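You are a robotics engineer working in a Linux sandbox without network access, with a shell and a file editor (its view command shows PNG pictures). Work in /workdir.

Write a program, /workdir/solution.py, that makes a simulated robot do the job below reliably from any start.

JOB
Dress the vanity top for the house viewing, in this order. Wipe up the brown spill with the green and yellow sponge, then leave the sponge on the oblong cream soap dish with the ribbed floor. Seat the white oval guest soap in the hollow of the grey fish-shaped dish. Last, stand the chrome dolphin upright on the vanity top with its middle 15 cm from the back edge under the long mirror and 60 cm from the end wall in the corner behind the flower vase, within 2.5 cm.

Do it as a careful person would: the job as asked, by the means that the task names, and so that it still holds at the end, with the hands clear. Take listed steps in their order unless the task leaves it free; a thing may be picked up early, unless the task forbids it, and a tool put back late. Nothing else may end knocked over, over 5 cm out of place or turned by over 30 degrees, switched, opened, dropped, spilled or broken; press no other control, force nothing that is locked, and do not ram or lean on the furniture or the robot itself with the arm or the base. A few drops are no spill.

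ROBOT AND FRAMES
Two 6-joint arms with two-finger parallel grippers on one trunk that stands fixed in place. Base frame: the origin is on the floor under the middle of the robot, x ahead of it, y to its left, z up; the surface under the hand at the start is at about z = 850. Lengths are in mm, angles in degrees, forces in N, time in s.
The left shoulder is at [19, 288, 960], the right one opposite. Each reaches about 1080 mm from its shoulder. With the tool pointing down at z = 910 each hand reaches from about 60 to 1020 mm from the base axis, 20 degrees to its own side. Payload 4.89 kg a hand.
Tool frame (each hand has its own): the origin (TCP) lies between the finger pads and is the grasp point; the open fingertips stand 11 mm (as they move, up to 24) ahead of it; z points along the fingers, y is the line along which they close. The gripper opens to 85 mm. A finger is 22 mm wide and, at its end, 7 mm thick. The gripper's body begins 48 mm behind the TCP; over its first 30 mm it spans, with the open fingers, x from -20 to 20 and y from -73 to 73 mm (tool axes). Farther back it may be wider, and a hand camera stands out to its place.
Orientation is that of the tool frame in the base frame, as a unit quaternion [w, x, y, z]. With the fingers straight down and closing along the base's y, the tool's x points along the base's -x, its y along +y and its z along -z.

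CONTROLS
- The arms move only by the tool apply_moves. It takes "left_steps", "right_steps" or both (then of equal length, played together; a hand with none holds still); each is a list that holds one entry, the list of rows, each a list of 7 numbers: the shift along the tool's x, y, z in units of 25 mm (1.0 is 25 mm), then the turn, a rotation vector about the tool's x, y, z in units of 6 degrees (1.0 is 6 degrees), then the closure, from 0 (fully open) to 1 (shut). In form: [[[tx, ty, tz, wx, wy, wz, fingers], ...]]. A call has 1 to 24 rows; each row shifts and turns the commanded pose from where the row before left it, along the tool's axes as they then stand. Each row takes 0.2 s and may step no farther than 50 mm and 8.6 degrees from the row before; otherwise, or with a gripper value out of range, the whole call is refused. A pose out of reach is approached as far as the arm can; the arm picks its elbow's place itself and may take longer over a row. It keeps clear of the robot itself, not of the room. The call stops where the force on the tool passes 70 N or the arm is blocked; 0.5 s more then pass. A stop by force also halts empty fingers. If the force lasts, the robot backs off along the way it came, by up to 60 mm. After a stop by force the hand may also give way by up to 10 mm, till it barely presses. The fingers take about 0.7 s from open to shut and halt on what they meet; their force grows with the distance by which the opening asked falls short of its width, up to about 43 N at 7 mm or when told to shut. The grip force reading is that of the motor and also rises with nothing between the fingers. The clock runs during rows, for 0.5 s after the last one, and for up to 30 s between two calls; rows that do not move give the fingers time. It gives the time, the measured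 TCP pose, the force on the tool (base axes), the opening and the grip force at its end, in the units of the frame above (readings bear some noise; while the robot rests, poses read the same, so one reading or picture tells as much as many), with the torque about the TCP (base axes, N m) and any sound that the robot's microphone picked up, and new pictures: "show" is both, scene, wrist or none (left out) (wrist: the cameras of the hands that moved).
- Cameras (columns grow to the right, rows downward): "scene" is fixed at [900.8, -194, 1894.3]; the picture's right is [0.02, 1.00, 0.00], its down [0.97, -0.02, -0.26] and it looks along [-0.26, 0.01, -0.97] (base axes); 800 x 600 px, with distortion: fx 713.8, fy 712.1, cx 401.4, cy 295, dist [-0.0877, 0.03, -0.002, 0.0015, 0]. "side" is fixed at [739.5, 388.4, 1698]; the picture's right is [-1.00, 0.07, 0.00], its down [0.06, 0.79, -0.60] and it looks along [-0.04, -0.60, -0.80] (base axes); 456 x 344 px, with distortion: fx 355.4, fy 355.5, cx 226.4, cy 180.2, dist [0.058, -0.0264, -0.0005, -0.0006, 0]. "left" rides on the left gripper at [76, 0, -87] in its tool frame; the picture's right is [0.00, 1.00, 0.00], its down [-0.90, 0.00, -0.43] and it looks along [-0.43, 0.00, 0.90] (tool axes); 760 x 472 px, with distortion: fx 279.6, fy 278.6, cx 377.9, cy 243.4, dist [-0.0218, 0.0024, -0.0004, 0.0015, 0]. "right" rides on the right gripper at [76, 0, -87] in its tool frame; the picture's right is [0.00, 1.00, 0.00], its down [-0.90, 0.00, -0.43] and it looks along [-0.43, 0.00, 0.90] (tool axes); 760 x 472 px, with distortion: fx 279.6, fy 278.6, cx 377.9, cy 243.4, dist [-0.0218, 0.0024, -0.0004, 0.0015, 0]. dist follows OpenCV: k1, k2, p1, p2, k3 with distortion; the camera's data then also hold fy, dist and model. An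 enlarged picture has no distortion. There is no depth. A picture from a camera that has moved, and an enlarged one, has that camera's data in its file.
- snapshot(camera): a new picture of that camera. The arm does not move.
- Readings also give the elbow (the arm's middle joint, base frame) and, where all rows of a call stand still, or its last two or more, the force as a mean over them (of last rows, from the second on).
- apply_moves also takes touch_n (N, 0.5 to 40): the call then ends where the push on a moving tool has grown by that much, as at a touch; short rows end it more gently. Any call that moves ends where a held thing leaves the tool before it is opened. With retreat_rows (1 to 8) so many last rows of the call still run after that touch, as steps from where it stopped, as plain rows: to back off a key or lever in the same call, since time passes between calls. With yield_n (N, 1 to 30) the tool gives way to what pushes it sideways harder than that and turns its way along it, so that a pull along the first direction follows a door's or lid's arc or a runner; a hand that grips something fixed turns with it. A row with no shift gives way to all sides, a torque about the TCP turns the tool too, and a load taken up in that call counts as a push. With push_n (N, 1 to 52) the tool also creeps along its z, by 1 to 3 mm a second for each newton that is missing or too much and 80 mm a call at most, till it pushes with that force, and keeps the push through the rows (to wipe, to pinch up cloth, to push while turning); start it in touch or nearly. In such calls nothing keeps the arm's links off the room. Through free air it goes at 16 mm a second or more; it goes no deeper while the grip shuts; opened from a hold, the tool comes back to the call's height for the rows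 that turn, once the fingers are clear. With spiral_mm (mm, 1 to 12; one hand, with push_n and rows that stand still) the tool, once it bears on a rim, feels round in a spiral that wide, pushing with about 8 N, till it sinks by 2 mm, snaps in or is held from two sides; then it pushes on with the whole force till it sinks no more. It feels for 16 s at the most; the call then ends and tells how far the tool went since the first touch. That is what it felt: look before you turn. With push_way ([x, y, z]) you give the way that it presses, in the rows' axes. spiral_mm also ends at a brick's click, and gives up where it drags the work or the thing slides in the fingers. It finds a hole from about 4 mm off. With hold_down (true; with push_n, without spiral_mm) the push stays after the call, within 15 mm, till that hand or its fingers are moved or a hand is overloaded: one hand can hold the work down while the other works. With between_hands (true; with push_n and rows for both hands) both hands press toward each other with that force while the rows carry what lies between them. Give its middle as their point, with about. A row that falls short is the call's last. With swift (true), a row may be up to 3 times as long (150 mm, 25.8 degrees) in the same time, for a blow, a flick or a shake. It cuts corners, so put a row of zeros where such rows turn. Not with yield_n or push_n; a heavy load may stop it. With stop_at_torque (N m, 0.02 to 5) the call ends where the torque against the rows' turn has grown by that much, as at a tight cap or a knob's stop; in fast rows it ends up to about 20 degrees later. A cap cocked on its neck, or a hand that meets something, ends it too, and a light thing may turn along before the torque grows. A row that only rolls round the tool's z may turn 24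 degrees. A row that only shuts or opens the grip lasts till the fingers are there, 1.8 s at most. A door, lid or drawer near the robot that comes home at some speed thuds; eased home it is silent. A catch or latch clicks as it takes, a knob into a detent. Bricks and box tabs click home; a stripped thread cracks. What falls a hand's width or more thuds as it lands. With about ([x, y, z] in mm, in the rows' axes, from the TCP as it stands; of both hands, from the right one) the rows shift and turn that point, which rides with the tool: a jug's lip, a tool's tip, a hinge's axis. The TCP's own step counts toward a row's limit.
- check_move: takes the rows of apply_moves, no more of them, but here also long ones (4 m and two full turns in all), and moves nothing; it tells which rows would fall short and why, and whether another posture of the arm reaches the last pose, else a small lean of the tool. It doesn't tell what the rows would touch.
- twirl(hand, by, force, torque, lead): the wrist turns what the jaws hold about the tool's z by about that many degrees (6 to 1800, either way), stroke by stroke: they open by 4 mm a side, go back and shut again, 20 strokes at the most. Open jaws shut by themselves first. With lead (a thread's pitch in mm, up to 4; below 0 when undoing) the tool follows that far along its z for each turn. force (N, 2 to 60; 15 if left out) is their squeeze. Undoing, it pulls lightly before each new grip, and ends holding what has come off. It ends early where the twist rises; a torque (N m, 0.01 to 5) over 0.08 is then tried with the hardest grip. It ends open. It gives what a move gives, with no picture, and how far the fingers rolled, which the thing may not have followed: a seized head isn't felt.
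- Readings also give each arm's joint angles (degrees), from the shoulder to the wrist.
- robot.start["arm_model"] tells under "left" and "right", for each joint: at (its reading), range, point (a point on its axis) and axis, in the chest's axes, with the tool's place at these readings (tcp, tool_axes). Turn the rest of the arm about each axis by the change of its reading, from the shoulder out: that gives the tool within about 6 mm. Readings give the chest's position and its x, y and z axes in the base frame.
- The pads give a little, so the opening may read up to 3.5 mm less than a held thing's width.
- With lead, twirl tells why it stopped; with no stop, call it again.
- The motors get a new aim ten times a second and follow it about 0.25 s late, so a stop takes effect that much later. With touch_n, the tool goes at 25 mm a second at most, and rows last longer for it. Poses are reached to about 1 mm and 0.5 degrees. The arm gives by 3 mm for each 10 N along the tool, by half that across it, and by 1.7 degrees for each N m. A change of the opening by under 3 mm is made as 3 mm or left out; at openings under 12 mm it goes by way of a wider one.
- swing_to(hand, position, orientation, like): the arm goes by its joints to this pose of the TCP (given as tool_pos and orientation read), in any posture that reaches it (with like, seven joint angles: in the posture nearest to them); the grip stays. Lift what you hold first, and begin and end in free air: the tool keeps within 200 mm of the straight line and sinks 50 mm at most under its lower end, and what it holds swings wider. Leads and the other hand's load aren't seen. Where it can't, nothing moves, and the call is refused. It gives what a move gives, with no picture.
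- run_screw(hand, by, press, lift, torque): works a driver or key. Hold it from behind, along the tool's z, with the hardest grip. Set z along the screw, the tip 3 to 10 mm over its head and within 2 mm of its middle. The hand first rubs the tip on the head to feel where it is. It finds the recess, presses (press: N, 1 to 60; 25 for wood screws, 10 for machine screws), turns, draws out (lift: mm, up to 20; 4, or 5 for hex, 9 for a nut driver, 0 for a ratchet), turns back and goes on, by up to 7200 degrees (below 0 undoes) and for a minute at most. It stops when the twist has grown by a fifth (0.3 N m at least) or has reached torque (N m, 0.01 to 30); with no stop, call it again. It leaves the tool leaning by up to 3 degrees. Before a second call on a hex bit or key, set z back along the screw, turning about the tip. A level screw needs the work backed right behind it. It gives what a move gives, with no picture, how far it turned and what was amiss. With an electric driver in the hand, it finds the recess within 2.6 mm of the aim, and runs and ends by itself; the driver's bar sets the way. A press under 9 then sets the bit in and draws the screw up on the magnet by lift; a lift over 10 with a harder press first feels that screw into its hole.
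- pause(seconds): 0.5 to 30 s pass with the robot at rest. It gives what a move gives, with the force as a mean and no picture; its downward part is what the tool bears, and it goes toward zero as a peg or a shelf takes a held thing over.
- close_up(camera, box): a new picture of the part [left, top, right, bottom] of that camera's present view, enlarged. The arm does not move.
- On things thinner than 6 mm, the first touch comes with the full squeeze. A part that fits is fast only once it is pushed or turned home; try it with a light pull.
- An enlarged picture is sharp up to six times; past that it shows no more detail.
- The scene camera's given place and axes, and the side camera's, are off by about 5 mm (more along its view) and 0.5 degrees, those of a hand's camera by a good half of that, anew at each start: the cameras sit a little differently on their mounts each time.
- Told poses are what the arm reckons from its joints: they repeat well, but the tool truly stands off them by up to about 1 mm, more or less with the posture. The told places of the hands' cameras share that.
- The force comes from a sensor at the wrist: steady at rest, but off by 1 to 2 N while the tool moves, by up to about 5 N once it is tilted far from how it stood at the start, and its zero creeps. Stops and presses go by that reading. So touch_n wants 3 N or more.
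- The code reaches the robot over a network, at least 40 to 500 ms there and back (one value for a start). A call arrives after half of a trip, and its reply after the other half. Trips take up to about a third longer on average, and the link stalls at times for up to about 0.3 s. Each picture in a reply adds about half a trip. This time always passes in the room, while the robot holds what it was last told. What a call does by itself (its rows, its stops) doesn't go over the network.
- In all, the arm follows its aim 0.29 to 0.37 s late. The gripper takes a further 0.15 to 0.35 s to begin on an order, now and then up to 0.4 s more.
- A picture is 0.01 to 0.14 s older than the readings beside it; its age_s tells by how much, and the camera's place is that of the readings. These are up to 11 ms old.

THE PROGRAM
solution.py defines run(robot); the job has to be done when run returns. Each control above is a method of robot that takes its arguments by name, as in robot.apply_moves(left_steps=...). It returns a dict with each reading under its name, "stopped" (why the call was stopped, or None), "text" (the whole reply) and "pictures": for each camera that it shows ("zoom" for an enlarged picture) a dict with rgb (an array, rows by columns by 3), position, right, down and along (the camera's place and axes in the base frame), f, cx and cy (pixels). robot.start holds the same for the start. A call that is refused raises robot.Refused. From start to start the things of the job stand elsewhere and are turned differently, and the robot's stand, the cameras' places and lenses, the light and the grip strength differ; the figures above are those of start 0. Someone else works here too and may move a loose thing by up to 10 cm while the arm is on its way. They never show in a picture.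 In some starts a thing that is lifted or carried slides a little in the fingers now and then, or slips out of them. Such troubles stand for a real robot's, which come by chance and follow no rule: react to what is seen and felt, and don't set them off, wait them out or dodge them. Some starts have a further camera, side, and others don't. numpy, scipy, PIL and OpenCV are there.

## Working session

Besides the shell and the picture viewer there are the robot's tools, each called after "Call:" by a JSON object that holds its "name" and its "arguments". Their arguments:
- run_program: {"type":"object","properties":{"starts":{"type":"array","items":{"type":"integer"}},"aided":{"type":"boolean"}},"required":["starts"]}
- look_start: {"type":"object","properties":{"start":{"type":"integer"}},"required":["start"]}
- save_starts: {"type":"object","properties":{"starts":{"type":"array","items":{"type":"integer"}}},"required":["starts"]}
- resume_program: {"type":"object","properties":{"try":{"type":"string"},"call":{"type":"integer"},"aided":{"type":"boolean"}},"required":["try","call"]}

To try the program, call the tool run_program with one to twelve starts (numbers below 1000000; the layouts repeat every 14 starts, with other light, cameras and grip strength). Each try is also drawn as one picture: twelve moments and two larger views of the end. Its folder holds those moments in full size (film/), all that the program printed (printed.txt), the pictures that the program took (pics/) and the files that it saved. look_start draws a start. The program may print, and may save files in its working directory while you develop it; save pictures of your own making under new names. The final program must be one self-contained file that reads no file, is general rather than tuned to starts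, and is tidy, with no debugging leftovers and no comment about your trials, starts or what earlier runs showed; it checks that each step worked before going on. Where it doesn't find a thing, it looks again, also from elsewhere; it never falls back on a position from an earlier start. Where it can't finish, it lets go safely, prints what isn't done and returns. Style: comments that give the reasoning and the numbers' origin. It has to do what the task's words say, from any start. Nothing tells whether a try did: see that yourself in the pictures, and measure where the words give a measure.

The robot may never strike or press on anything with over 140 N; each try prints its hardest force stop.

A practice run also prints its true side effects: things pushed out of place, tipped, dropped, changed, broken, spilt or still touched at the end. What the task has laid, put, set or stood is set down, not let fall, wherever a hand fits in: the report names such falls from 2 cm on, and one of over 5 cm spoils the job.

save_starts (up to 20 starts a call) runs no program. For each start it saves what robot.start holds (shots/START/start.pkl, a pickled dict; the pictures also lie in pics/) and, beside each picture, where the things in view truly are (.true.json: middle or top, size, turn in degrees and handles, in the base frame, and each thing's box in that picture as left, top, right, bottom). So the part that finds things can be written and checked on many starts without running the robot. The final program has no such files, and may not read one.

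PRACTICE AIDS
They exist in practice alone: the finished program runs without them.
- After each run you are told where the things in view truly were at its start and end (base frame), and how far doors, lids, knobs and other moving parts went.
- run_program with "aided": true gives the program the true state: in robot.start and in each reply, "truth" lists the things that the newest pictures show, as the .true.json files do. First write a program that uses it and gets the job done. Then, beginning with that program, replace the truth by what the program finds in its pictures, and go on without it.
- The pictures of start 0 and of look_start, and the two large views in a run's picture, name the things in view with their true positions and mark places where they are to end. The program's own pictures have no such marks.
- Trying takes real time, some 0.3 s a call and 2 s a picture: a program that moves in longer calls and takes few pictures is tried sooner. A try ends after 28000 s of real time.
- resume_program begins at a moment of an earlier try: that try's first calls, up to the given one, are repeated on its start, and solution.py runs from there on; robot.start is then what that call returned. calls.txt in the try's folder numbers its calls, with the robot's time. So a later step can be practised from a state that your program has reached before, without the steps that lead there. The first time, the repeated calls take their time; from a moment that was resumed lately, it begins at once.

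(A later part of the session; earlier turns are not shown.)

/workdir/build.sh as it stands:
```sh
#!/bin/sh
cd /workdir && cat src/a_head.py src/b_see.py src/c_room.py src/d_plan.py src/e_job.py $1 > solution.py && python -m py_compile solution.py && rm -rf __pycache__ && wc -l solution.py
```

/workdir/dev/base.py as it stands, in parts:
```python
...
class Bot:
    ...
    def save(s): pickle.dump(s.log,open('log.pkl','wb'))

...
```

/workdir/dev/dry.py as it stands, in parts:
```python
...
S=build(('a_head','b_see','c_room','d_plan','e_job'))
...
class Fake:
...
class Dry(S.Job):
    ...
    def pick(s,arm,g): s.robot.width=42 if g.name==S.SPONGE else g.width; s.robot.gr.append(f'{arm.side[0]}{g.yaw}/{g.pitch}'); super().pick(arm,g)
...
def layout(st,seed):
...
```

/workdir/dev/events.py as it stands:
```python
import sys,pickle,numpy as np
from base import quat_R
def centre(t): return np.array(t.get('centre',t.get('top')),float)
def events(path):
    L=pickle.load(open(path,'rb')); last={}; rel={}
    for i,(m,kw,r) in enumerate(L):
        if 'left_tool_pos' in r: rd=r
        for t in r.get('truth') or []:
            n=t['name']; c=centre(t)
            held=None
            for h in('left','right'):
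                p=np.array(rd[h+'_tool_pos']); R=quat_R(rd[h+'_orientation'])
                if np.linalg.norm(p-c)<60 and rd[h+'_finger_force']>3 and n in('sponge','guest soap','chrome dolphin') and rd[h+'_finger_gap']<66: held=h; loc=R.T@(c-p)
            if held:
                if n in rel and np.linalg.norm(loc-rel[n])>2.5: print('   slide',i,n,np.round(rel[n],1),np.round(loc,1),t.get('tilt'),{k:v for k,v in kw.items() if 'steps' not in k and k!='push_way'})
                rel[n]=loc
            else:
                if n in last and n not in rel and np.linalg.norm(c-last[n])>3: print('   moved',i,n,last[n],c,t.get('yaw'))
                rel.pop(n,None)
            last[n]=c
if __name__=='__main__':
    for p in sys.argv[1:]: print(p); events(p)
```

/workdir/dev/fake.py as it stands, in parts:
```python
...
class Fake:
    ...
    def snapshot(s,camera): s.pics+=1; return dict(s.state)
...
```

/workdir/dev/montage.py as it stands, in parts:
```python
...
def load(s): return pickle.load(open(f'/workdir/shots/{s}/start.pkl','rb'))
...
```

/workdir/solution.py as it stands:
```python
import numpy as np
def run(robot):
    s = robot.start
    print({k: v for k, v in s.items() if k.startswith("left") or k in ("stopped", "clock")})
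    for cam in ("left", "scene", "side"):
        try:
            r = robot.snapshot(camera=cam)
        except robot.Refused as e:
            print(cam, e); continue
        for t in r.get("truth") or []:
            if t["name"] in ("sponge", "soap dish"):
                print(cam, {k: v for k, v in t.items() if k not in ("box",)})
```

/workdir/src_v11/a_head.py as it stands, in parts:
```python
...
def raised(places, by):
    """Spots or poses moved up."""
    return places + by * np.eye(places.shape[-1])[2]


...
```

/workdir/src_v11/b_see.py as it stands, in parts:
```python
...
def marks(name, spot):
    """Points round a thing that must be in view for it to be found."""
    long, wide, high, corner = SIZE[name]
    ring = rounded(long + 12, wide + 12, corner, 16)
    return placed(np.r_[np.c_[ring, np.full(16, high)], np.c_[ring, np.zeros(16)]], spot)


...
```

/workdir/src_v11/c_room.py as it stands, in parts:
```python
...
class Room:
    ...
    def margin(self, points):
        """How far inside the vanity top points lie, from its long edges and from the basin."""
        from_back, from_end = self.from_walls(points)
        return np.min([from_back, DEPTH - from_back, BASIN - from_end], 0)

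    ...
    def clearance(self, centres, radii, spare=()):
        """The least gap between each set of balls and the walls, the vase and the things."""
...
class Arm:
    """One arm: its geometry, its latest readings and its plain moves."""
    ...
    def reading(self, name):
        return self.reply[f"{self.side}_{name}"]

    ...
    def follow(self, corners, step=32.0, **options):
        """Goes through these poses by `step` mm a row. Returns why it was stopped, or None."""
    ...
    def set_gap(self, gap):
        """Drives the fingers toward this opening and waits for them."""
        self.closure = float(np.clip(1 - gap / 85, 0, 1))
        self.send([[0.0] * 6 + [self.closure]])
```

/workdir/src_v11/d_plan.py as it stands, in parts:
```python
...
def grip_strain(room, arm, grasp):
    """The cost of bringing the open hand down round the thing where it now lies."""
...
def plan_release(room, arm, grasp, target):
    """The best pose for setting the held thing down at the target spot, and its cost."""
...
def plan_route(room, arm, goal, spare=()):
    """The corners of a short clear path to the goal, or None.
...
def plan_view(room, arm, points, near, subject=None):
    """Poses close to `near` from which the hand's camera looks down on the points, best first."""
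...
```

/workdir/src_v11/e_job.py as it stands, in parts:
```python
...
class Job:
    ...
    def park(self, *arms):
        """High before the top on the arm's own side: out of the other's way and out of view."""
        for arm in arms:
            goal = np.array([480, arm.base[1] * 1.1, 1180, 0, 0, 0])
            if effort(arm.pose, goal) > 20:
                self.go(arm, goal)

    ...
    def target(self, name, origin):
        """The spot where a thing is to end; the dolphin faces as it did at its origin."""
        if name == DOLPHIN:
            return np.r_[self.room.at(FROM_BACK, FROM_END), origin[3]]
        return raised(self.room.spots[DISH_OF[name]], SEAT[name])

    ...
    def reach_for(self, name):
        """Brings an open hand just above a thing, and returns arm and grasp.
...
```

Call:
{"name": "resume_program", "arguments": {"try": "017_start105", "call": 33, "aided": true}}

```text
start 105: the program ran to its end; ended at 81 s after 3 calls; force stops 0; side effects: sponge is still touched; picture: runs/019_start105/film.png
truly, at the start (base frame, mm): sponge middle [830.0, 63.0, 866.0]; soap dish middle [966.0, 7.0, 862.0], turned 94.0 degrees; guest soap middle [673.0, -363.0, 867.0], turned -15.0 degrees; spa dish top [985.0, -277.0, 854.0], turned 40.0 degrees; chrome dolphin middle [823.0, -502.0, 918.0], turned -180.0 degrees; vanity top top [830.0, -250.0, 850.0], turned -180.0 degrees
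truly, at the end (base frame, mm): sponge middle [962.0, 2.0, 880.0]; soap dish middle [966.0, 7.0, 862.0], turned 94.0 degrees; guest soap middle [673.0, -363.0, 867.0], turned -15.0 degrees; spa dish top [985.0, -277.0, 854.0], turned 40.0 degrees; chrome dolphin middle [823.0, -502.0, 918.0], turned -180.0 degrees; vanity top top [830.0, -250.0, 850.0], turned -180.0 degrees; fish soap dish middle [993.0, -270.0, 865.0], turned 40.0 degrees; vanity top drawer middle [793.0, -90.0, 638.0], slid to 0.0 (shut 0.0, open 293.0); side basin cold tap middle [1010.0, 365.0, 919.0], turned to 0.0 degrees (shut 0.0, open 90.0)
truly, parts that move: vanity top drawer slides from 0 (shut) to 293 (open) mm: 0 at the start, 0 to 0 on the way, 0 at the end; side basin cold tap turns from 0 (shut) to 90 (open) degrees: 0 at the start, 0 to 0 on the way, 0 at the end
{'stopped': "stopped in row 4 (left hand): the force on the tool changed by as much as was asked; the commanded pose now lies on the row's line, as far along as the tool got", 'clock': 80.3, 'left_tool_pos': [954.5, 12.0, 902.2], 'left_orientation': [0.221, 0.683, 0.696, -0.015], 'left_contact_force': [0.2, 0.4, 1.3], 'left_ft_torque': [-0.1, 0.0, -0.03], 'left_finger_gap': 42.8, 'left_finger_force': 5.4, 'left_joint angles': [13.1, 68.3, 0.0, 26.6, 116.3, 75.6, -73.0], 'left_elbow': [442.9, 323.0, 1117.0], "left joints allow a turn about the tool's z of": [100.0, -240.0]}
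left {'name': 'sponge', 'centre': [963.0, 2.0, 880.0], 'corners': [[934.0, -43.0, 888.0], [999.0, -39.0, 877.0], [993.0, 47.0, 877.0], [928.0, 44.0, 885.0]], 'top_z': 904.0}
left {'name': 'soap dish', 'centre': [966.0, 7.0, 862.0], 'size': [125.0, 90.0, 24.0], 'yaw': 94.0, 'tilt': 0, 'foot_top_z': [850.0, 874.0]}
scene {'name': 'sponge', 'centre': [962.0, 2.0, 880.0], 'corners': [[934.0, -43.0, 888.0], [999.0, -39.0, 877.0], [993.0, 47.0, 877.0], [928.0, 44.0, 885.0]], 'top_z': 904.0}
scene {'name': 'soap dish', 'centre': [966.0, 7.0, 862.0], 'size': [125.0, 90.0, 24.0], 'yaw': 94.0, 'tilt': 0, 'foot_top_z': [850.0, 874.0]}
side {'name': 'sponge', 'centre': [962.0, 2.0, 880.0], 'corners': [[934.0, -43.0, 888.0], [999.0, -39.0, 877.0], [993.0, 47.0, 877.0], [928.0, 44.0, 885.0]], 'top_z': 904.0}
side {'name': 'soap dish', 'centre': [966.0, 7.0, 862.0], 'size': [125.0, 90.0, 24.0], 'yaw': 94.0, 'tilt': 0, 'foot_top_z': [850.0, 874.0]}
```

Call:
{"name": "resume_program", "arguments": {"try": "017_start105", "call": 34, "aided": true}}

```text
start 105: the program ran to its end; ended at 83 s after 3 calls; force stops 0; side effects: sponge is still touched; picture: runs/020_start105/film.png
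truly, at the start (base frame, mm): sponge middle [830.0, 63.0, 866.0]; soap dish middle [966.0, 7.0, 862.0], turned 94.0 degrees; guest soap middle [673.0, -363.0, 867.0], turned -15.0 degrees; spa dish top [985.0, -277.0, 854.0], turned 40.0 degrees; chrome dolphin middle [823.0, -502.0, 918.0], turned -180.0 degrees; vanity top top [830.0, -250.0, 850.0], turned -180.0 degrees
truly, at the end (base frame, mm): sponge middle [965.0, 3.0, 882.0]; soap dish middle [960.0, 7.0, 862.0], turned 92.0 degrees; guest soap middle [673.0, -363.0, 867.0], turned -15.0 degrees; spa dish top [985.0, -277.0, 854.0], turned 40.0 degrees; chrome dolphin middle [823.0, -502.0, 918.0], turned -180.0 degrees; vanity top top [830.0, -250.0, 850.0], turned -180.0 degrees; fish soap dish middle [993.0, -270.0, 865.0], turned 40.0 degrees; vanity top drawer middle [793.0, -90.0, 638.0], slid to 0.0 (shut 0.0, open 293.0); side basin cold tap middle [1010.0, 365.0, 919.0], turned to 0.0 degrees (shut 0.0, open 90.0)
truly, parts that move: vanity top drawer slides from 0 (shut) to 293 (open) mm: 0 at the start, 0 to 0 on the way, 0 at the end; side basin cold tap turns from 0 (shut) to 90 (open) degrees: 0 at the start, 0 to 0 on the way, 0 at the end
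{'stopped': None, 'clock': 81.9, 'left_tool_pos': [954.5, 11.8, 902.2], 'left_orientation': [0.217, 0.683, 0.697, -0.017], 'left_contact_force': [0.0, 0.3, -0.3], 'left_mean force': [-0.04, 0.36, 0.18], 'left_ft_torque': [-0.09, 0.06, -0.06], 'left_finger_gap': 74.8, 'left_finger_force': 0.0, 'left_joint angles': [13.1, 68.8, 0.0, 25.4, 115.0, 75.6, -73.0], 'left_elbow': [443.9, 322.9, 1114.1], "left joints allow a turn about the tool's z of": [100.0, -240.0]}
left {'name': 'sponge', 'centre': [965.0, 3.0, 882.0], 'corners': [[937.0, -44.0, 894.0], [1000.0, -39.0, 878.0], [991.0, 50.0, 869.0], [929.0, 45.0, 887.0]], 'top_z': 905.0}
left {'name': 'soap dish', 'centre': [960.0, 7.0, 862.0], 'size': [125.0, 90.0, 24.0], 'yaw': 92.0, 'tilt': 0, 'foot_top_z': [850.0, 874.0]}
scene {'name': 'sponge', 'centre': [965.0, 3.0, 882.0], 'corners': [[937.0, -44.0, 894.0], [1000.0, -39.0, 878.0], [991.0, 50.0, 870.0], [929.0, 45.0, 887.0]], 'top_z': 905.0}
scene {'name': 'soap dish', 'centre': [960.0, 7.0, 862.0], 'size': [125.0, 90.0, 24.0], 'yaw': 92.0, 'tilt': 0, 'foot_top_z': [850.0, 874.0]}
side {'name': 'sponge', 'centre': [965.0, 3.0, 882.0], 'corners': [[937.0, -44.0, 894.0], [1000.0, -39.0, 878.0], [991.0, 50.0, 870.0], [929.0, 45.0, 887.0]], 'top_z': 905.0}
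side {'name': 'soap dish', 'centre': [960.0, 7.0, 862.0], 'size': [125.0, 90.0, 24.0], 'yaw': 92.0, 'tilt': 0, 'foot_top_z': [850.0, 874.0]}
```

Call:
{"name": "resume_program", "arguments": {"try": "017_start105", "call": 35, "aided": true}}

```text
start 105: the program ran to its end; ended at 84 s after 3 calls; force stops 0; side effects: sponge is still touched; picture: runs/021_start105/film.png
truly, at the start (base frame, mm): sponge middle [830.0, 63.0, 866.0]; soap dish middle [966.0, 7.0, 862.0], turned 94.0 degrees; guest soap middle [673.0, -363.0, 867.0], turned -15.0 degrees; spa dish top [985.0, -277.0, 854.0], turned 40.0 degrees; chrome dolphin middle [823.0, -502.0, 918.0], turned -180.0 degrees; vanity top top [830.0, -250.0, 850.0], turned -180.0 degrees
truly, at the end (base frame, mm): sponge middle [973.0, 7.0, 901.0]; soap dish middle [960.0, 7.0, 862.0], turned 92.0 degrees; guest soap middle [673.0, -363.0, 867.0], turned -15.0 degrees; spa dish top [985.0, -277.0, 854.0], turned 40.0 degrees; chrome dolphin middle [823.0, -502.0, 918.0], turned -180.0 degrees; vanity top top [830.0, -250.0, 850.0], turned -180.0 degrees; fish soap dish middle [993.0, -270.0, 865.0], turned 40.0 degrees; vanity top drawer middle [793.0, -90.0, 638.0], slid to 0.0 (shut 0.0, open 293.0); side basin cold tap middle [1010.0, 365.0, 919.0], turned to 0.0 degrees (shut 0.0, open 90.0)
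truly, parts that move: vanity top drawer slides from 0 (shut) to 293 (open) mm: 0 at the start, 0 to 0 on the way, 0 at the end; side basin cold tap turns from 0 (shut) to 90 (open) degrees: 0 at the start, 0 to 0 on the way, 0 at the end
{'stopped': None, 'clock': 83.2, 'left_tool_pos': [954.6, 11.8, 932.0], 'left_orientation': [0.217, 0.683, 0.697, -0.017], 'left_contact_force': [-0.1, 0.4, -0.9], 'left_ft_torque': [-0.12, 0.01, -0.07], 'left_finger_gap': 74.8, 'left_finger_force': 0.0, 'left_joint angles': [13.2, 68.4, 0.0, 21.8, 111.0, 75.6, -73.0], 'left_elbow': [442.9, 323.0, 1116.0], "left joints allow a turn about the tool's z of": [100.0, -240.0]}
left {'name': 'sponge', 'centre': [973.0, 7.0, 901.0], 'corners': [[943.0, -40.0, 895.0], [1008.0, -36.0, 904.0], [1002.0, 53.0, 907.0], [938.0, 50.0, 897.0]], 'top_z': 931.0}
left {'name': 'soap dish', 'centre': [960.0, 7.0, 862.0], 'size': [125.0, 90.0, 24.0], 'yaw': 92.0, 'tilt': 0, 'foot_top_z': [850.0, 874.0]}
scene {'name': 'sponge', 'centre': [973.0, 6.0, 901.0], 'corners': [[944.0, -41.0, 895.0], [1008.0, -36.0, 904.0], [1002.0, 53.0, 906.0], [938.0, 49.0, 897.0]], 'top_z': 931.0}
scene {'name': 'soap dish', 'centre': [960.0, 7.0, 862.0], 'size': [125.0, 90.0, 24.0], 'yaw': 92.0, 'tilt': 0, 'foot_top_z': [850.0, 874.0]}
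side {'name': 'sponge', 'centre': [973.0, 7.0, 901.0], 'corners': [[943.0, -40.0, 895.0], [1008.0, -36.0, 904.0], [1002.0, 53.0, 907.0], [938.0, 50.0, 897.0]], 'top_z': 931.0}
side {'name': 'soap dish', 'centre': [960.0, 7.0, 862.0], 'size': [125.0, 90.0, 24.0], 'yaw': 92.0, 'tilt': 0, 'foot_top_z': [850.0, 874.0]}
```

```bash
cd /workdir && cp dev/final_v11.py solution.py && ls runs/021_start105/pics && python3 -c "
from PIL import Image, ImageDraw
import glob
W=Image.new('RGB',(2*760,2*472))
for i,r in enumerate(('018','019','020','021')):
    f=sorted(glob.glob(f'runs/{r}_start105/pics/*left.png'))[-1]
    im=Image.open(f).convert('RGB'); im.thumbnail((760,472))
    ImageDraw.Draw(im).text((5,5),f,fill=(255,0,0))
    W.paste(im,((i%2)*760,(i//2)*472))
W.save('/tmp/m105.png')
"
```

```text
048_left.json
048_left.png
049_scene.json
049_scene.png
050_side.json
050_side.png
```

View /tmp/m105.png

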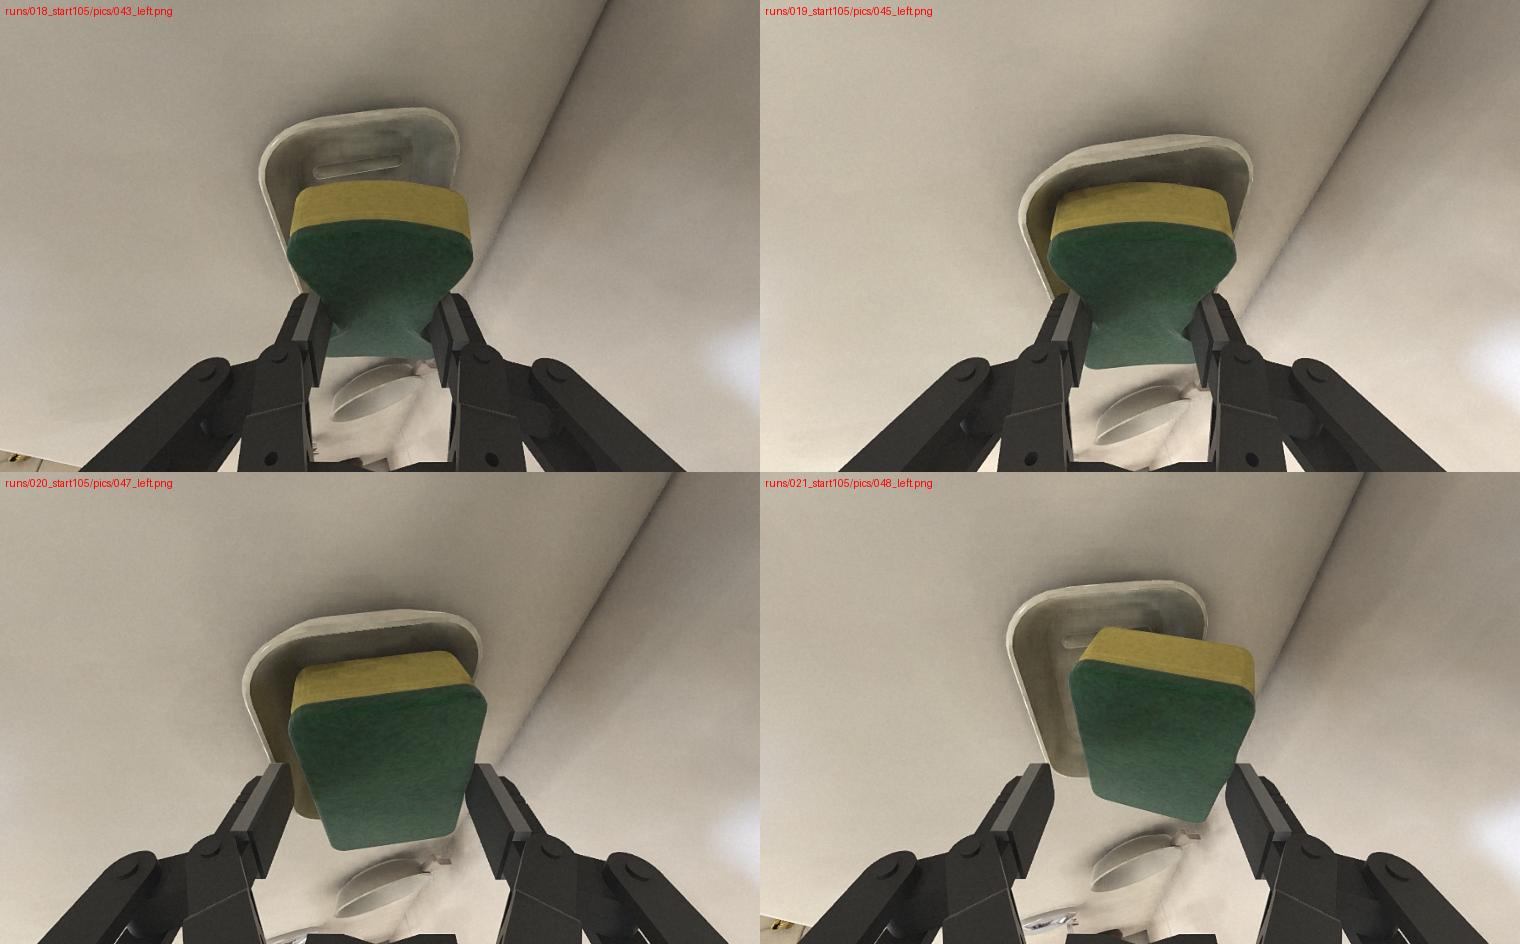

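```bash
cd /workdir && sed -n 36,80p runs/017_start92/calls.txt | tr '\n' ';'; python3 -c "
from PIL import Image, ImageDraw
import glob
fs=['runs/017_start92/pics/%s.png'%n for n in '049_scene 051_right 054_right 056_right 059_right 061_right 066_scene 081_right 085_right'.split()]
W=Image.new('RGB',(3*620,3*400))
for i,f in enumerate(fs[:9]):
    im=Image.open(f).convert('RGB'); im.thumbnail((620,400))
    ImageDraw.Draw(im).text((5,5),f.split('/')[-1],fill=(255,0,0))
    W.paste(im,((i%3)*620,(i//3)*400))
W.save('/tmp/m92.png')
"
```

```text
36 81.8 s apply_moves;37 81.8 s snapshot;38 88.2 s apply_moves;39 88.2 s snapshot;40 93.0 s apply_moves;41 93.1 s snapshot;42 95.2 s apply_moves;43 95.2 s snapshot;44 97.8 s apply_moves;45 97.9 s snapshot;46 102.5 s apply_moves;47 102.5 s snapshot;48 104.8 s apply_moves;49 104.8 s snapshot;50 107.2 s apply_moves;51 109.2 s apply_moves;52 111.0 s apply_moves;53 111.0 s snapshot;54 137.3 s pause;55 138.6 s apply_moves;56 141.3 s apply_moves;57 142.7 s apply_moves;58 144.2 s apply_moves;59 147.6 s apply_moves;60 147.7 s snapshot;61 152.0 s apply_moves;62 152.1 s snapshot;63 156.1 s apply_moves;64 158.5 s apply_moves;65 158.6 s snapshot;66 161.0 s apply_moves;67 175.3 s snapshot;68 180.2 s apply_moves;69 180.3 s snapshot;70 182.5 s apply_moves;71 182.6 s snapshot;72 185.0 s apply_moves;73 187.0 s apply_moves;74 188.8 s apply_moves;75 188.8 s snapshot;76 219.2 s pause;77 220.5 s apply_moves;78 223.3 s apply_moves;79 224.6 s apply_moves;80 226.2 s apply_moves;
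```

View /tmp/m92.png

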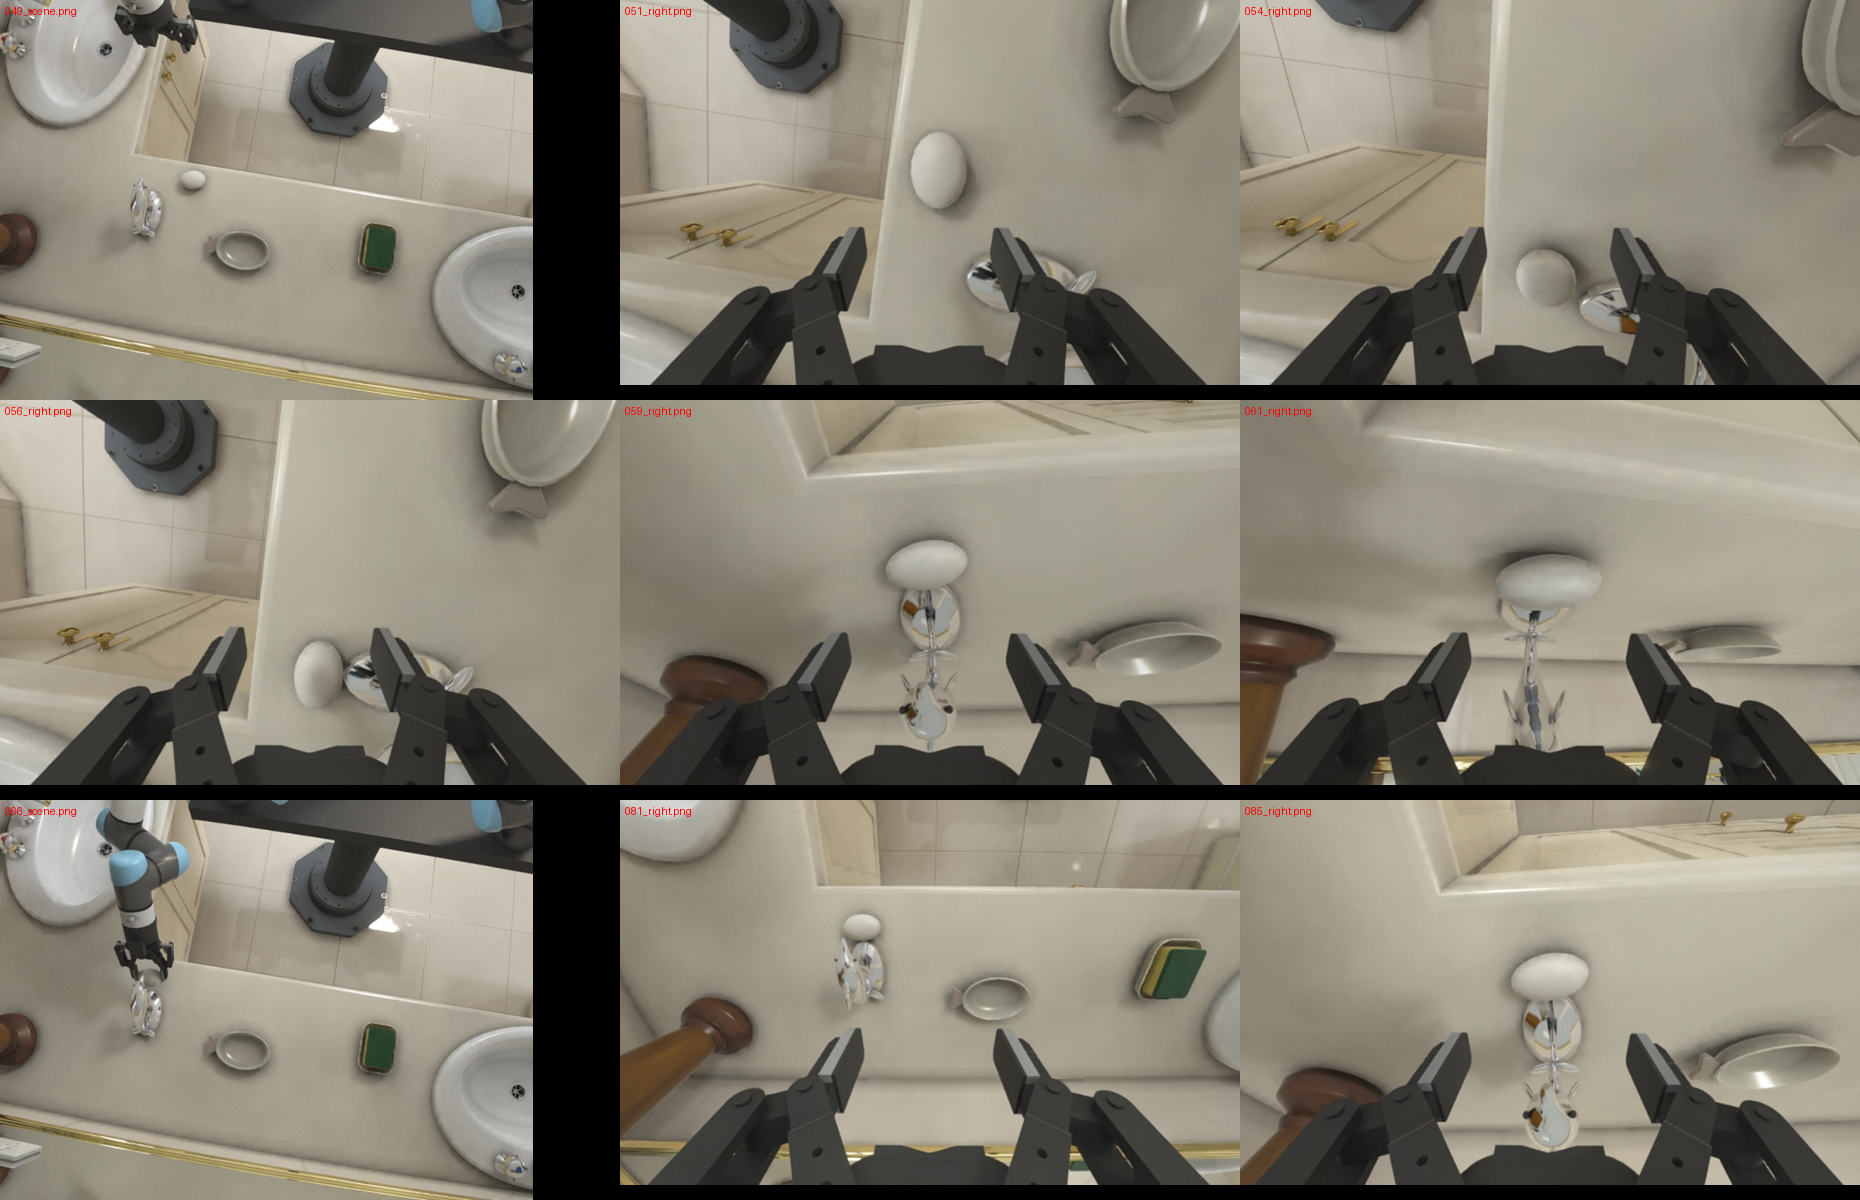

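```bash
cd /workdir/dev && cat dry.py; ls ../shots | tr '\n' ' '; cat ../src/z_fault.py ../src/z_fault2.py; cat ../runs/017_start92/pics/061_right.json; nproc
```

```text
"""Planner dry runs on (perturbed) layouts with a kinematic stand-in and perfect perception."""
from ev import *
S=build(('a_head','b_see','c_room','d_plan','e_job'))
import ev; ev.S=S
from scipy.spatial.transform import Rotation as Rot
S.mount_error=lambda *a: np.zeros(3); S.Picture=lambda *a: None; S.track=lambda p,n,spot,r:(1,spot)
class Fake:
    class Refused(Exception): pass
    def __init__(s,start): s.start=start; s.state={k:v for k,v in start.items() if k not in('pictures','arm_model')}; s.high={}; s.rows=0; s.least=99
    def pause(s,seconds): return dict(s.state)
    def apply_moves(s,left_steps=None,right_steps=None,**kw):
        h,st=('left',left_steps) if left_steps else ('right',right_steps); arm=getattr(s.job,h)
        p=np.array(s.state[h+'_tool_pos']);R=Rot.from_quat(np.roll(s.state[h+'_orientation'],-1)); s.state=dict(s.state,stopped=None)
        for r in st[0]:
            s.rows+=1; assert np.linalg.norm(r[:3])<=2 and np.linalg.norm(r[3:6])<=8.6/6 and 0<=r[6]<=1
            p=p+R.apply(np.array(r[:3])*25);R=R*Rot.from_rotvec(np.array(r[3:6])*6,degrees=True)
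            if arm.grasp: n=arm.grasp.name; s.high[n]=max(s.high.get(n,0),round(p[2]-850-arm.grasp.point[2]))
        if kw.get('touch_n')==3.5: p=p+[0,0,12]; s.state['stopped']='touch'
        gap=85*(1-r[6]); held=gap<43 and (s.width is not None)
        s.state.update({h+'_tool_pos':list(p),h+'_orientation':list(np.roll(R.as_quat(),1)),h+'_finger_gap':max(gap,s.width) if held else gap,h+'_finger_force':10 if held else 0})
        return dict(s.state)
class Dry(S.Job):
    def look(s,arm=None): return None
    def refine(s,*a): pass
    def watch(s): pass
    def survey(s,l): s.park(*s.arms)
    def inspect(s,arm,name,near):
        for _ in s.views(arm,S.marks(name,s.room.spots[name]),near,name): s.room.doubts[name]=4; return 0
        raise S.Mishap(f'no view of {name}')
    def pick(s,arm,g): s.robot.width=42 if g.name==S.SPONGE else g.width; s.robot.gr.append(f'{arm.side[0]}{g.yaw}/{g.pitch}'); super().pick(arm,g)
    def nudge(s,name):
        arm,a,b=S.plan_nudge(s.room,s.arms,name); s.robot.width=None; super().nudge(name); d=(b-a)[:2]; d=d-12*S.unit(d)
        s.room.spots[name]=s.room.rested(name,s.room.spots[name]+np.r_[d,0,0]); s.robot.gr.append(f'N{arm.side[0]}{np.round(d)}/{a[5]:.0f}')
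    def remains(s,arm,st):
        for _ in s.views(arm,np.c_[st.mean(0)+45*S.heading(np.arange(0,360,20)),np.full(18,850)],arm.pose): return []
        raise S.Mishap('no view of spill')
def layout(st,seed):
    d=pickle.load(open(f'../shots/{st}/start.pkl','rb')); _,_,_,_,T,_,v=next(shots(st))
    room=S.Room(); room.back,room.end=v[0]+250,850-v[1]; room.spots=dict(T); room.doubts={n:4 for n in T}
    g=S.square(50,2)[:,:2]; room.spill=v[:2]+(-82,78)+g[((g/(39,29))**2).sum(1)<1]; what=''
    rng=np.random.default_rng(seed*100+st)
    while seed>=100:
        n=[S.SOAP,S.SOAP,S.SPONGE][rng.integers(3)]; o=S.DISH_OF[n] if rng.random()<.7 else S.DOLPHIN
        sp=np.r_[T[o][:2]+rng.uniform(15,130)*S.heading(rng.uniform(0,360)),850,rng.uniform(0,180)]; room.spots[n]=sp=room.rested(n,sp)
        ring=S.placed(np.c_[S.rounded(*S.SIZE[n][:2],S.SIZE[n][3],24),np.full(24,10)],sp); gap=room.distance(ring,[o]).min()
        inside=room.dishes_under(n,sp)==[o] and np.linalg.norm((sp-T[o])[:2])<36
        if (inside or -5<gap<6) and room.distance(ring,room.others(n,o)).min()>0 and room.margin(ring).min()>10 and room.distance(np.c_[room.spill,np.full(len(room.spill),860)],[n]).min()>5:
            return d,room,f'{n} {"in" if inside else "by"} {o} {np.round(sp-T[o]).astype(int)[[0,1,3]]}'
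        room.spots[n]=T[n]
    while seed:
        n=list(S.SURE)[rng.integers(5)]; sp=T[n]+np.r_[rng.uniform(40,100)*S.heading(rng.uniform(0,360)),0,rng.uniform(-25,25)]
        ring=S.marks(n,sp)[16:]+(0,0,10); room.spots[n]=sp
        if room.distance(ring,room.others(n)).min()>10 and room.margin(ring).min()>10 and room.distance(np.c_[room.spill,np.full(len(room.spill),860)],[n]).min()>15 and np.linalg.norm(sp[:2]-room.at(150,600)[:2])>(110 if n in(S.FISH,S.RIBBED) else 0):
            what=f'{n} {np.round(sp-T[n]).astype(int)[:2]}'; break
        room.spots[n]=T[n]
    return d,room,what
def one(st,seed):
    d,room,what=layout(st,seed); f=Fake(d); f.width=None; f.gr=[]; job=Dry(f); f.job=job; job.room=room; t=time.time(); log=[]
    for a in range(3):
        try: job.free_hands(); job.work(); break
        except S.Mishap as m: log.append(str(m))
    else: log.append('FAILED')
    return f'{st}/{seed} {what}: {f.gr} high {list(f.high.values())} rows {f.rows} {time.time()-t:.0f}s {log}',log,f
if __name__=='__main__':
    for seed in map(int,sys.argv[1].split(',')):
        for st in (map(int,sys.argv[2].split(',')) if len(sys.argv)>2 else range(14)):
            text,log,f=one(st,seed)
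            if log or any(g[0]=='N' for g in f.gr) or max(f.high.values(),default=0)>58 or len(sys.argv)>2 or seed==0: print(text,flush=True)
0 1 10 11 12 13 14 15 16 17 18 19 2 3 4 5 6 7 8 9 
# ---- development: drop each load once on the way to its place, to exercise the recovery
_put = Job.put
def _faulty_put(job, arm):
    name = arm.grasp.name
    rng = job.__dict__.setdefault("rng", np.random.default_rng(int(abs(job.robot.start["left_tool_pos"][0]) * 10)))
    done = job.__dict__.setdefault("dropped", set())
    if name in done:
        return _put(job, arm)
    done.add(name)
    target = job.target(name, arm.grasp.origin)
    at = rng.uniform(*{SPONGE: (25, 115), SOAP: (30, 100), DOLPHIN: (5, 50)}[name])
    follow = arm.follow
    def faulty(corners, step=32.0, **options):
        poses = sampled([arm.pose, *corners], 3)
        near = [k for k, p in enumerate(poses) if length((arm.grasp.spot(p) - target)[:2]) < at]
        if not near:
            return follow(corners, step, **options)
        del arm.follow
        follow(list(poses[:near[0] + 1][::-4][::-1]), step)
        job.robot.say("INJECT drop", name, "at %.0f" % at, ints(arm.grasp.spot(arm.pose)))
        closure = arm.closure
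        arm.set_gap(arm.grasp.width + 12)
        arm.follow([raised(arm.pose, 40)], 12)
        arm.set_gap(85 * (1 - closure))
        return None
    arm.follow = faulty
    try:
        return _put(job, arm)
    finally:
        arm.__dict__.pop("follow", None)
Job.put = _faulty_put

# ---- development: drop the soap on the sloping wall of its dish, until it has stayed there once
_put = Job.put
def _faulty_put(job, arm):
    name = arm.grasp.name
    rng = job.__dict__.setdefault("rng", np.random.default_rng(int(abs(job.robot.start["left_tool_pos"][0]) * 10)))
    if name != SOAP or job.__dict__.get("dropped"):
        return _put(job, arm)
    job.dropped = True
    job.inspect(arm, FISH, raised(plan_release(job.room, arm, arm.grasp, job.target(name, None))[0], 38))
    target = job.target(name, None)
    sign = -np.sign(heading(target[3])[0])
    target[:2] += turned([sign * rng.uniform(34, 44), rng.uniform(-8, 8)], target[3])
    target[2] += 30
    pose = plan_release(job.room, arm, arm.grasp, target)[0]
    job.go(arm, raised(pose, 8), (FISH,)); arm.follow([pose])
    job.robot.say("INJECT drop", ints(target))
    arm.set_gap(arm.grasp.width + 12)
    arm.follow([raised(arm.pose, 40)], 12)
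    arm.set_gap(0)
    job.check_hold(arm)
Job.put = _faulty_put
{"position": [580.1, -535.1, 931.1], "right": [-0.1394, 0.9903, 0.0021], "down": [0.4064, 0.0554, 0.912], "along": [0.903, 0.128, -0.4102], "f": 279.6, "cx": 377.9, "cy": 243.4, "fy": 278.6, "dist": [-0.0218, 0.0024, -0.0004, 0.0015, 0], "model": "radial", "age_s": 0.087}2
```

```bash
cd /workdir/dev && cat > t92.py <<'E'
from dry import *
d,room,_=layout(8,0)
room.spots[S.SOAP]=np.array([709,-522,850,91.]); room.spots[S.DOLPHIN]=np.array([775,-520,850,180.])
room.spots[S.SPONGE]=np.array([779,67,862,179.])
f=Fake(d); f.width=None; f.gr=[]; job=Dry(f); f.job=job; job.room=room; job.wiped=True
job.park(*job.arms)
arm,g=job.reach_for(S.SOAP); print(arm.side,g, S.grip_strain(room,arm,g))
job.pick(arm,g); print(np.round(arm.pose), S.clearance(room,arm,arm.pose[None],arm.gap,g), room.margin(arm.pose[None]))
pose,cost=S.plan_release(room,arm,g,job.target(S.SOAP,g.origin)); print(np.round(pose),cost)
near=S.raised(pose,38)
P=S.plan_view(room,arm,S.marks(S.FISH,room.spots[S.FISH]),near,S.FISH); print(len(P),np.round(P[:3]))
t=time.time(); print(S.plan_route(room,arm,P[0]),time.time()-t)
for dx,dy,dz in [(0,0,0),(-5,0,0),(-10,0,0),(-20,0,0),(-40,0,0),(0,10,0),(0,20,0),(0,40,0),(0,60,0),(0,90,0),(0,0,10),(0,0,25),(0,0,60),(0,0,-20)]:
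    p=(arm.pose+[dx,dy,dz,0,0,0])[None]; print(dx,dy,dz,np.round(S.clearance(room,arm,p,arm.gap,g),1),np.round(room.margin(p),1))
E
python3 t92.py
```

```text
right Grasp(name='guest soap', yaw=270, pitch=40, point=array([1.65309436e-15, 8.99902654e+00, 2.57246222e+01]), width=64, origin=array([ 709., -522.,  850.,   91.])) 0.0
[ 700. -522.  918.    1.    0.   40.] [-14.] [70.00234406]
[ 830. -264.  880.    0.    0.   40.] 0.0
289 [[ 830. -264.  924.    0.    0.   40.]
 [ 870. -264.  918.    0.    0.   40.]
 [ 790. -384.  924.    0.   -0.   40.]]
None 3.555469036102295
0 0 0 [-14.] [70.]
-5 0 0 [-14.] [65.]
-10 0 0 [-14.] [60.]
-20 0 0 [-8.5] [50.]
-40 0 0 [11.2] [30.]
0 10 0 [-14.] [70.]
0 20 0 [-14.] [70.]
0 40 0 [-11.5] [70.]
0 60 0 [-6.] [70.]
0 90 0 [19.7] [70.]
0 0 10 [-24.] [70.]
0 0 25 [-29.] [70.]
0 0 60 [-29.] [70.]
0 0 -20 [5.5] [70.]
```

```bash
cd /workdir && cat > src/z_probe.py <<'E'

def run(robot):
    import types
    st = robot.start
    arm = Arm.__new__(Arm); arm.robot, arm.side, arm.reply, arm.grasp = robot, "left", st, None
    arm.unwound = lambda p: p
    arm.closure = 1 - 74 / 85
    def show(tag):
        r = robot.snapshot(camera="left")
        for t in r.get("truth") or []:
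            if t["name"] == "sponge": print(tag, np.round(arm.pose), arm.gap, arm.reading("contact_force"), t["centre"], [c[2] for c in t["corners"]], end=" ")
            if t["name"] == "soap dish": print("dish", t["centre"], t["yaw"])
    p = arm.pose
    PROBE(arm, p, show)

E
cat > /tmp/p1.py <<'E'
def PROBE(arm, p, show):
    arm.set_gap(85); show("open")
    arm.follow([raised(p, 30)], 12); show("up")
    arm.follow([raised(p, 0)], 12); show("down")
    arm.set_gap(55); show("shut")
    arm.set_gap(85); show("open")
    arm.follow([raised(p, 30)], 12); show("up")
    arm.follow([raised(p, 0)], 12); show("down")
    arm.follow([p + [0, 30, 0, 0, 0, 0]], 12); show("along")
    arm.follow([p + [0, 30, 30, 0, 0, 0]], 12); show("up")
E
cat src/z_probe.py /tmp/p1.py > /tmp/zp.py && ./build.sh /tmp/zp.py
```

```text
1289 solution.py
```

Call:
{"name": "resume_program", "arguments": {"try": "017_start105", "call": 34, "aided": true}}

```text
start 105: the program ran to its end; ended at 97 s after 18 calls; force stops 0; side effects: none; picture: runs/022_start105/film.png
truly, at the start (base frame, mm): sponge middle [830.0, 63.0, 866.0]; soap dish middle [966.0, 7.0, 862.0], turned 94.0 degrees; guest soap middle [673.0, -363.0, 867.0], turned -15.0 degrees; spa dish top [985.0, -277.0, 854.0], turned 40.0 degrees; chrome dolphin middle [823.0, -502.0, 918.0], turned -180.0 degrees; vanity top top [830.0, -250.0, 850.0], turned -180.0 degrees
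truly, at the end (base frame, mm): sponge middle [961.0, 6.0, 880.0]; soap dish middle [960.0, 7.0, 862.0], turned 92.0 degrees; guest soap middle [673.0, -363.0, 867.0], turned -15.0 degrees; spa dish top [985.0, -277.0, 854.0], turned 40.0 degrees; chrome dolphin middle [823.0, -502.0, 918.0], turned -180.0 degrees; vanity top top [830.0, -250.0, 850.0], turned -180.0 degrees; fish soap dish middle [993.0, -270.0, 865.0], turned 40.0 degrees; side basin cold tap middle [1010.0, 365.0, 919.0], turned to 0.0 degrees (shut 0.0, open 90.0); vanity top drawer middle [793.0, -90.0, 638.0], slid to 0.0 (shut 0.0, open 293.0)
truly, parts that move: vanity top drawer slides from 0 (shut) to 293 (open) mm: 0 at the start, 0 to 0 on the way, 0 at the end; side basin cold tap turns from 0 (shut) to 90 (open) degrees: 0 at the start, 0 to 0 on the way, 0 at the end
open [955.  12. 902. -86.  16.  20.] 85.2 [-0.1, 0.2, -0.4] [971.0, 3.0, 884.0] [891.0, 882.0, 876.0, 886.0] dish [960.0, 7.0, 862.0] 92.0
up [955.  12. 931. -86.  16.  20.] 85.2 [0.0, 0.2, -1.2] [977.0, 8.0, 906.0] [900.0, 908.0, 911.0, 903.0] dish [960.0, 7.0, 862.0] 92.0
down [955.  11. 904. -86.  16.  20.] 85.2 [-0.1, -0.2, -0.2] [971.0, 7.0, 884.0] [887.0, 880.0, 880.0, 887.0] dish [960.0, 7.0, 862.0] 92.0
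shut [954.  12. 904. -86.  16.  20.] 54.0 [-0.7, 0.4, 1.0] [962.0, 5.0, 878.0] [887.0, 875.0, 870.0, 887.0] dish [960.0, 7.0, 862.0] 92.0
open [954.  12. 902. -86.  16.  20.] 85.2 [-0.3, -0.1, -0.3] [961.0, 6.0, 880.0] [888.0, 875.0, 872.0, 886.0] dish [960.0, 7.0, 862.0] 92.0
up [954.  12. 933. -86.  16.  20.] 85.2 [-0.2, -0.2, -0.9] [961.0, 6.0, 880.0] [888.0, 875.0, 872.0, 886.0] dish [960.0, 7.0, 862.0] 92.0
down [954.  12. 903. -86.  16.  20.] 85.2 [-0.2, 0.3, 0.5] [961.0, 6.0, 880.0] [888.0, 875.0, 872.0, 886.0] dish [960.0, 7.0, 862.0] 92.0
along [955.  42. 901. -86.  16.  20.] 85.2 [-0.1, -0.1, 0.0] [961.0, 6.0, 880.0] [888.0, 875.0, 872.0, 886.0] dish [960.0, 7.0, 862.0] 92.0
up [954.  42. 932. -86.  16.  20.] 85.2 [-0.1, 0.3, -0.7] [961.0, 6.0, 880.0] [888.0, 875.0, 872.0, 886.0] dish [960.0, 7.0, 862.0] 92.0
```

```bash
cd /workdir && ./build.sh && md5sum solution.py && ls runs | tail -8 && grep -h "truth\]" runs/01[0-5]_start*/debug.txt runs/00[5-9]_start*/debug.txt 2>/dev/null | awk '{print $3,$4}' | sed 's/\[.*//' | sort | uniq -c; cd dev; python3 events.py ../runs/00[4-9]_start*/log.pkl 2>/dev/null | grep -B1 moved | head -90
```

```text
1264 solution.py
d6c092108ed1407d823b1a24b6629798  solution.py
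017_start97
017_start98
017_start99
018_start105
019_start105
020_start105
021_start105
022_start105
    181 dolphin 
     21 fish dish
    330 guest soap
     13 ribbed dish
    540 sponge 
```

```bash
cd /workdir/dev && ls ../runs/*/log.pkl | wc -l; cat > moved.py <<'E'
import glob,pickle,numpy as np
from base import quat_R
def centre(t): return np.array(t.get('centre',t.get('top')),float)
for path in sorted(glob.glob('../runs/*/log.pkl')):
    try: L=pickle.load(open(path,'rb'))
    except Exception as e: print(path,'ERR',e); continue
    last={}; touched=set(); out=[]
    for i,(m,kw,r) in enumerate(L):
        if 'left_tool_pos' in r: rd=r
        for n,c in last.items():
            for h in('left','right'):
                if np.linalg.norm(np.array(rd[h+'_tool_pos'])-c)<60 and rd[h+'_finger_force']>3: touched.add(n)
        for t in r.get('truth') or []:
            n=t['name']; c=centre(t)
            if n not in('sponge','guest soap','chrome dolphin','soap dish','spa dish'): continue
            if n in last and n not in touched and np.linalg.norm(c-last[n])>15: out.append(f"{i}:{n} {np.round(c-last[n])[:2]} |{np.linalg.norm(c-last[n]):.0f}|")
            last[n]=c
    if out: print(path.split('/')[2],out)
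E
python3 moved.py
```

```text
78Traceback (most recent call last):
  File "/workdir/dev/moved.py", line 8, in <module>
    for i,(m,kw,r) in enumerate(L):
          ^^^^^^^^
ValueError: not enough values to unpack (expected 3, got 2)
```

```bash
cd /workdir/dev && sed -i 's/    last={}; touched=set(); out=\[\]/    if len(L[0])!=3: continue\n    last={}; touched=set(); out=[]/' moved.py && python3 moved.py
```

```text
008_start23 ['42:guest soap [42. 55.] |69|']
008_start30 ['42:guest soap [-32. -37.] |49|']
009_start39 ['42:guest soap [-42. -57.] |71|']
011_start62 ['53:soap dish [-17.   1.] |23|', '54:soap dish [7. 1.] |17|']
011_start65 ['53:soap dish [-20.   3.] |25|']
012_start58 ['53:soap dish [ -7. -19.] |26|', '54:soap dish [1. 0.] |17|']
012_start70 ['55:soap dish [-18.   5.] |19|']
014_start72 ['42:guest soap [18. 51.] |54|']
014_start74 ['42:guest soap [-36.  35.] |50|']
015_start74 ['44:guest soap [ 64. -14.] |66|', '45:guest soap [26. -5.] |26|']
```

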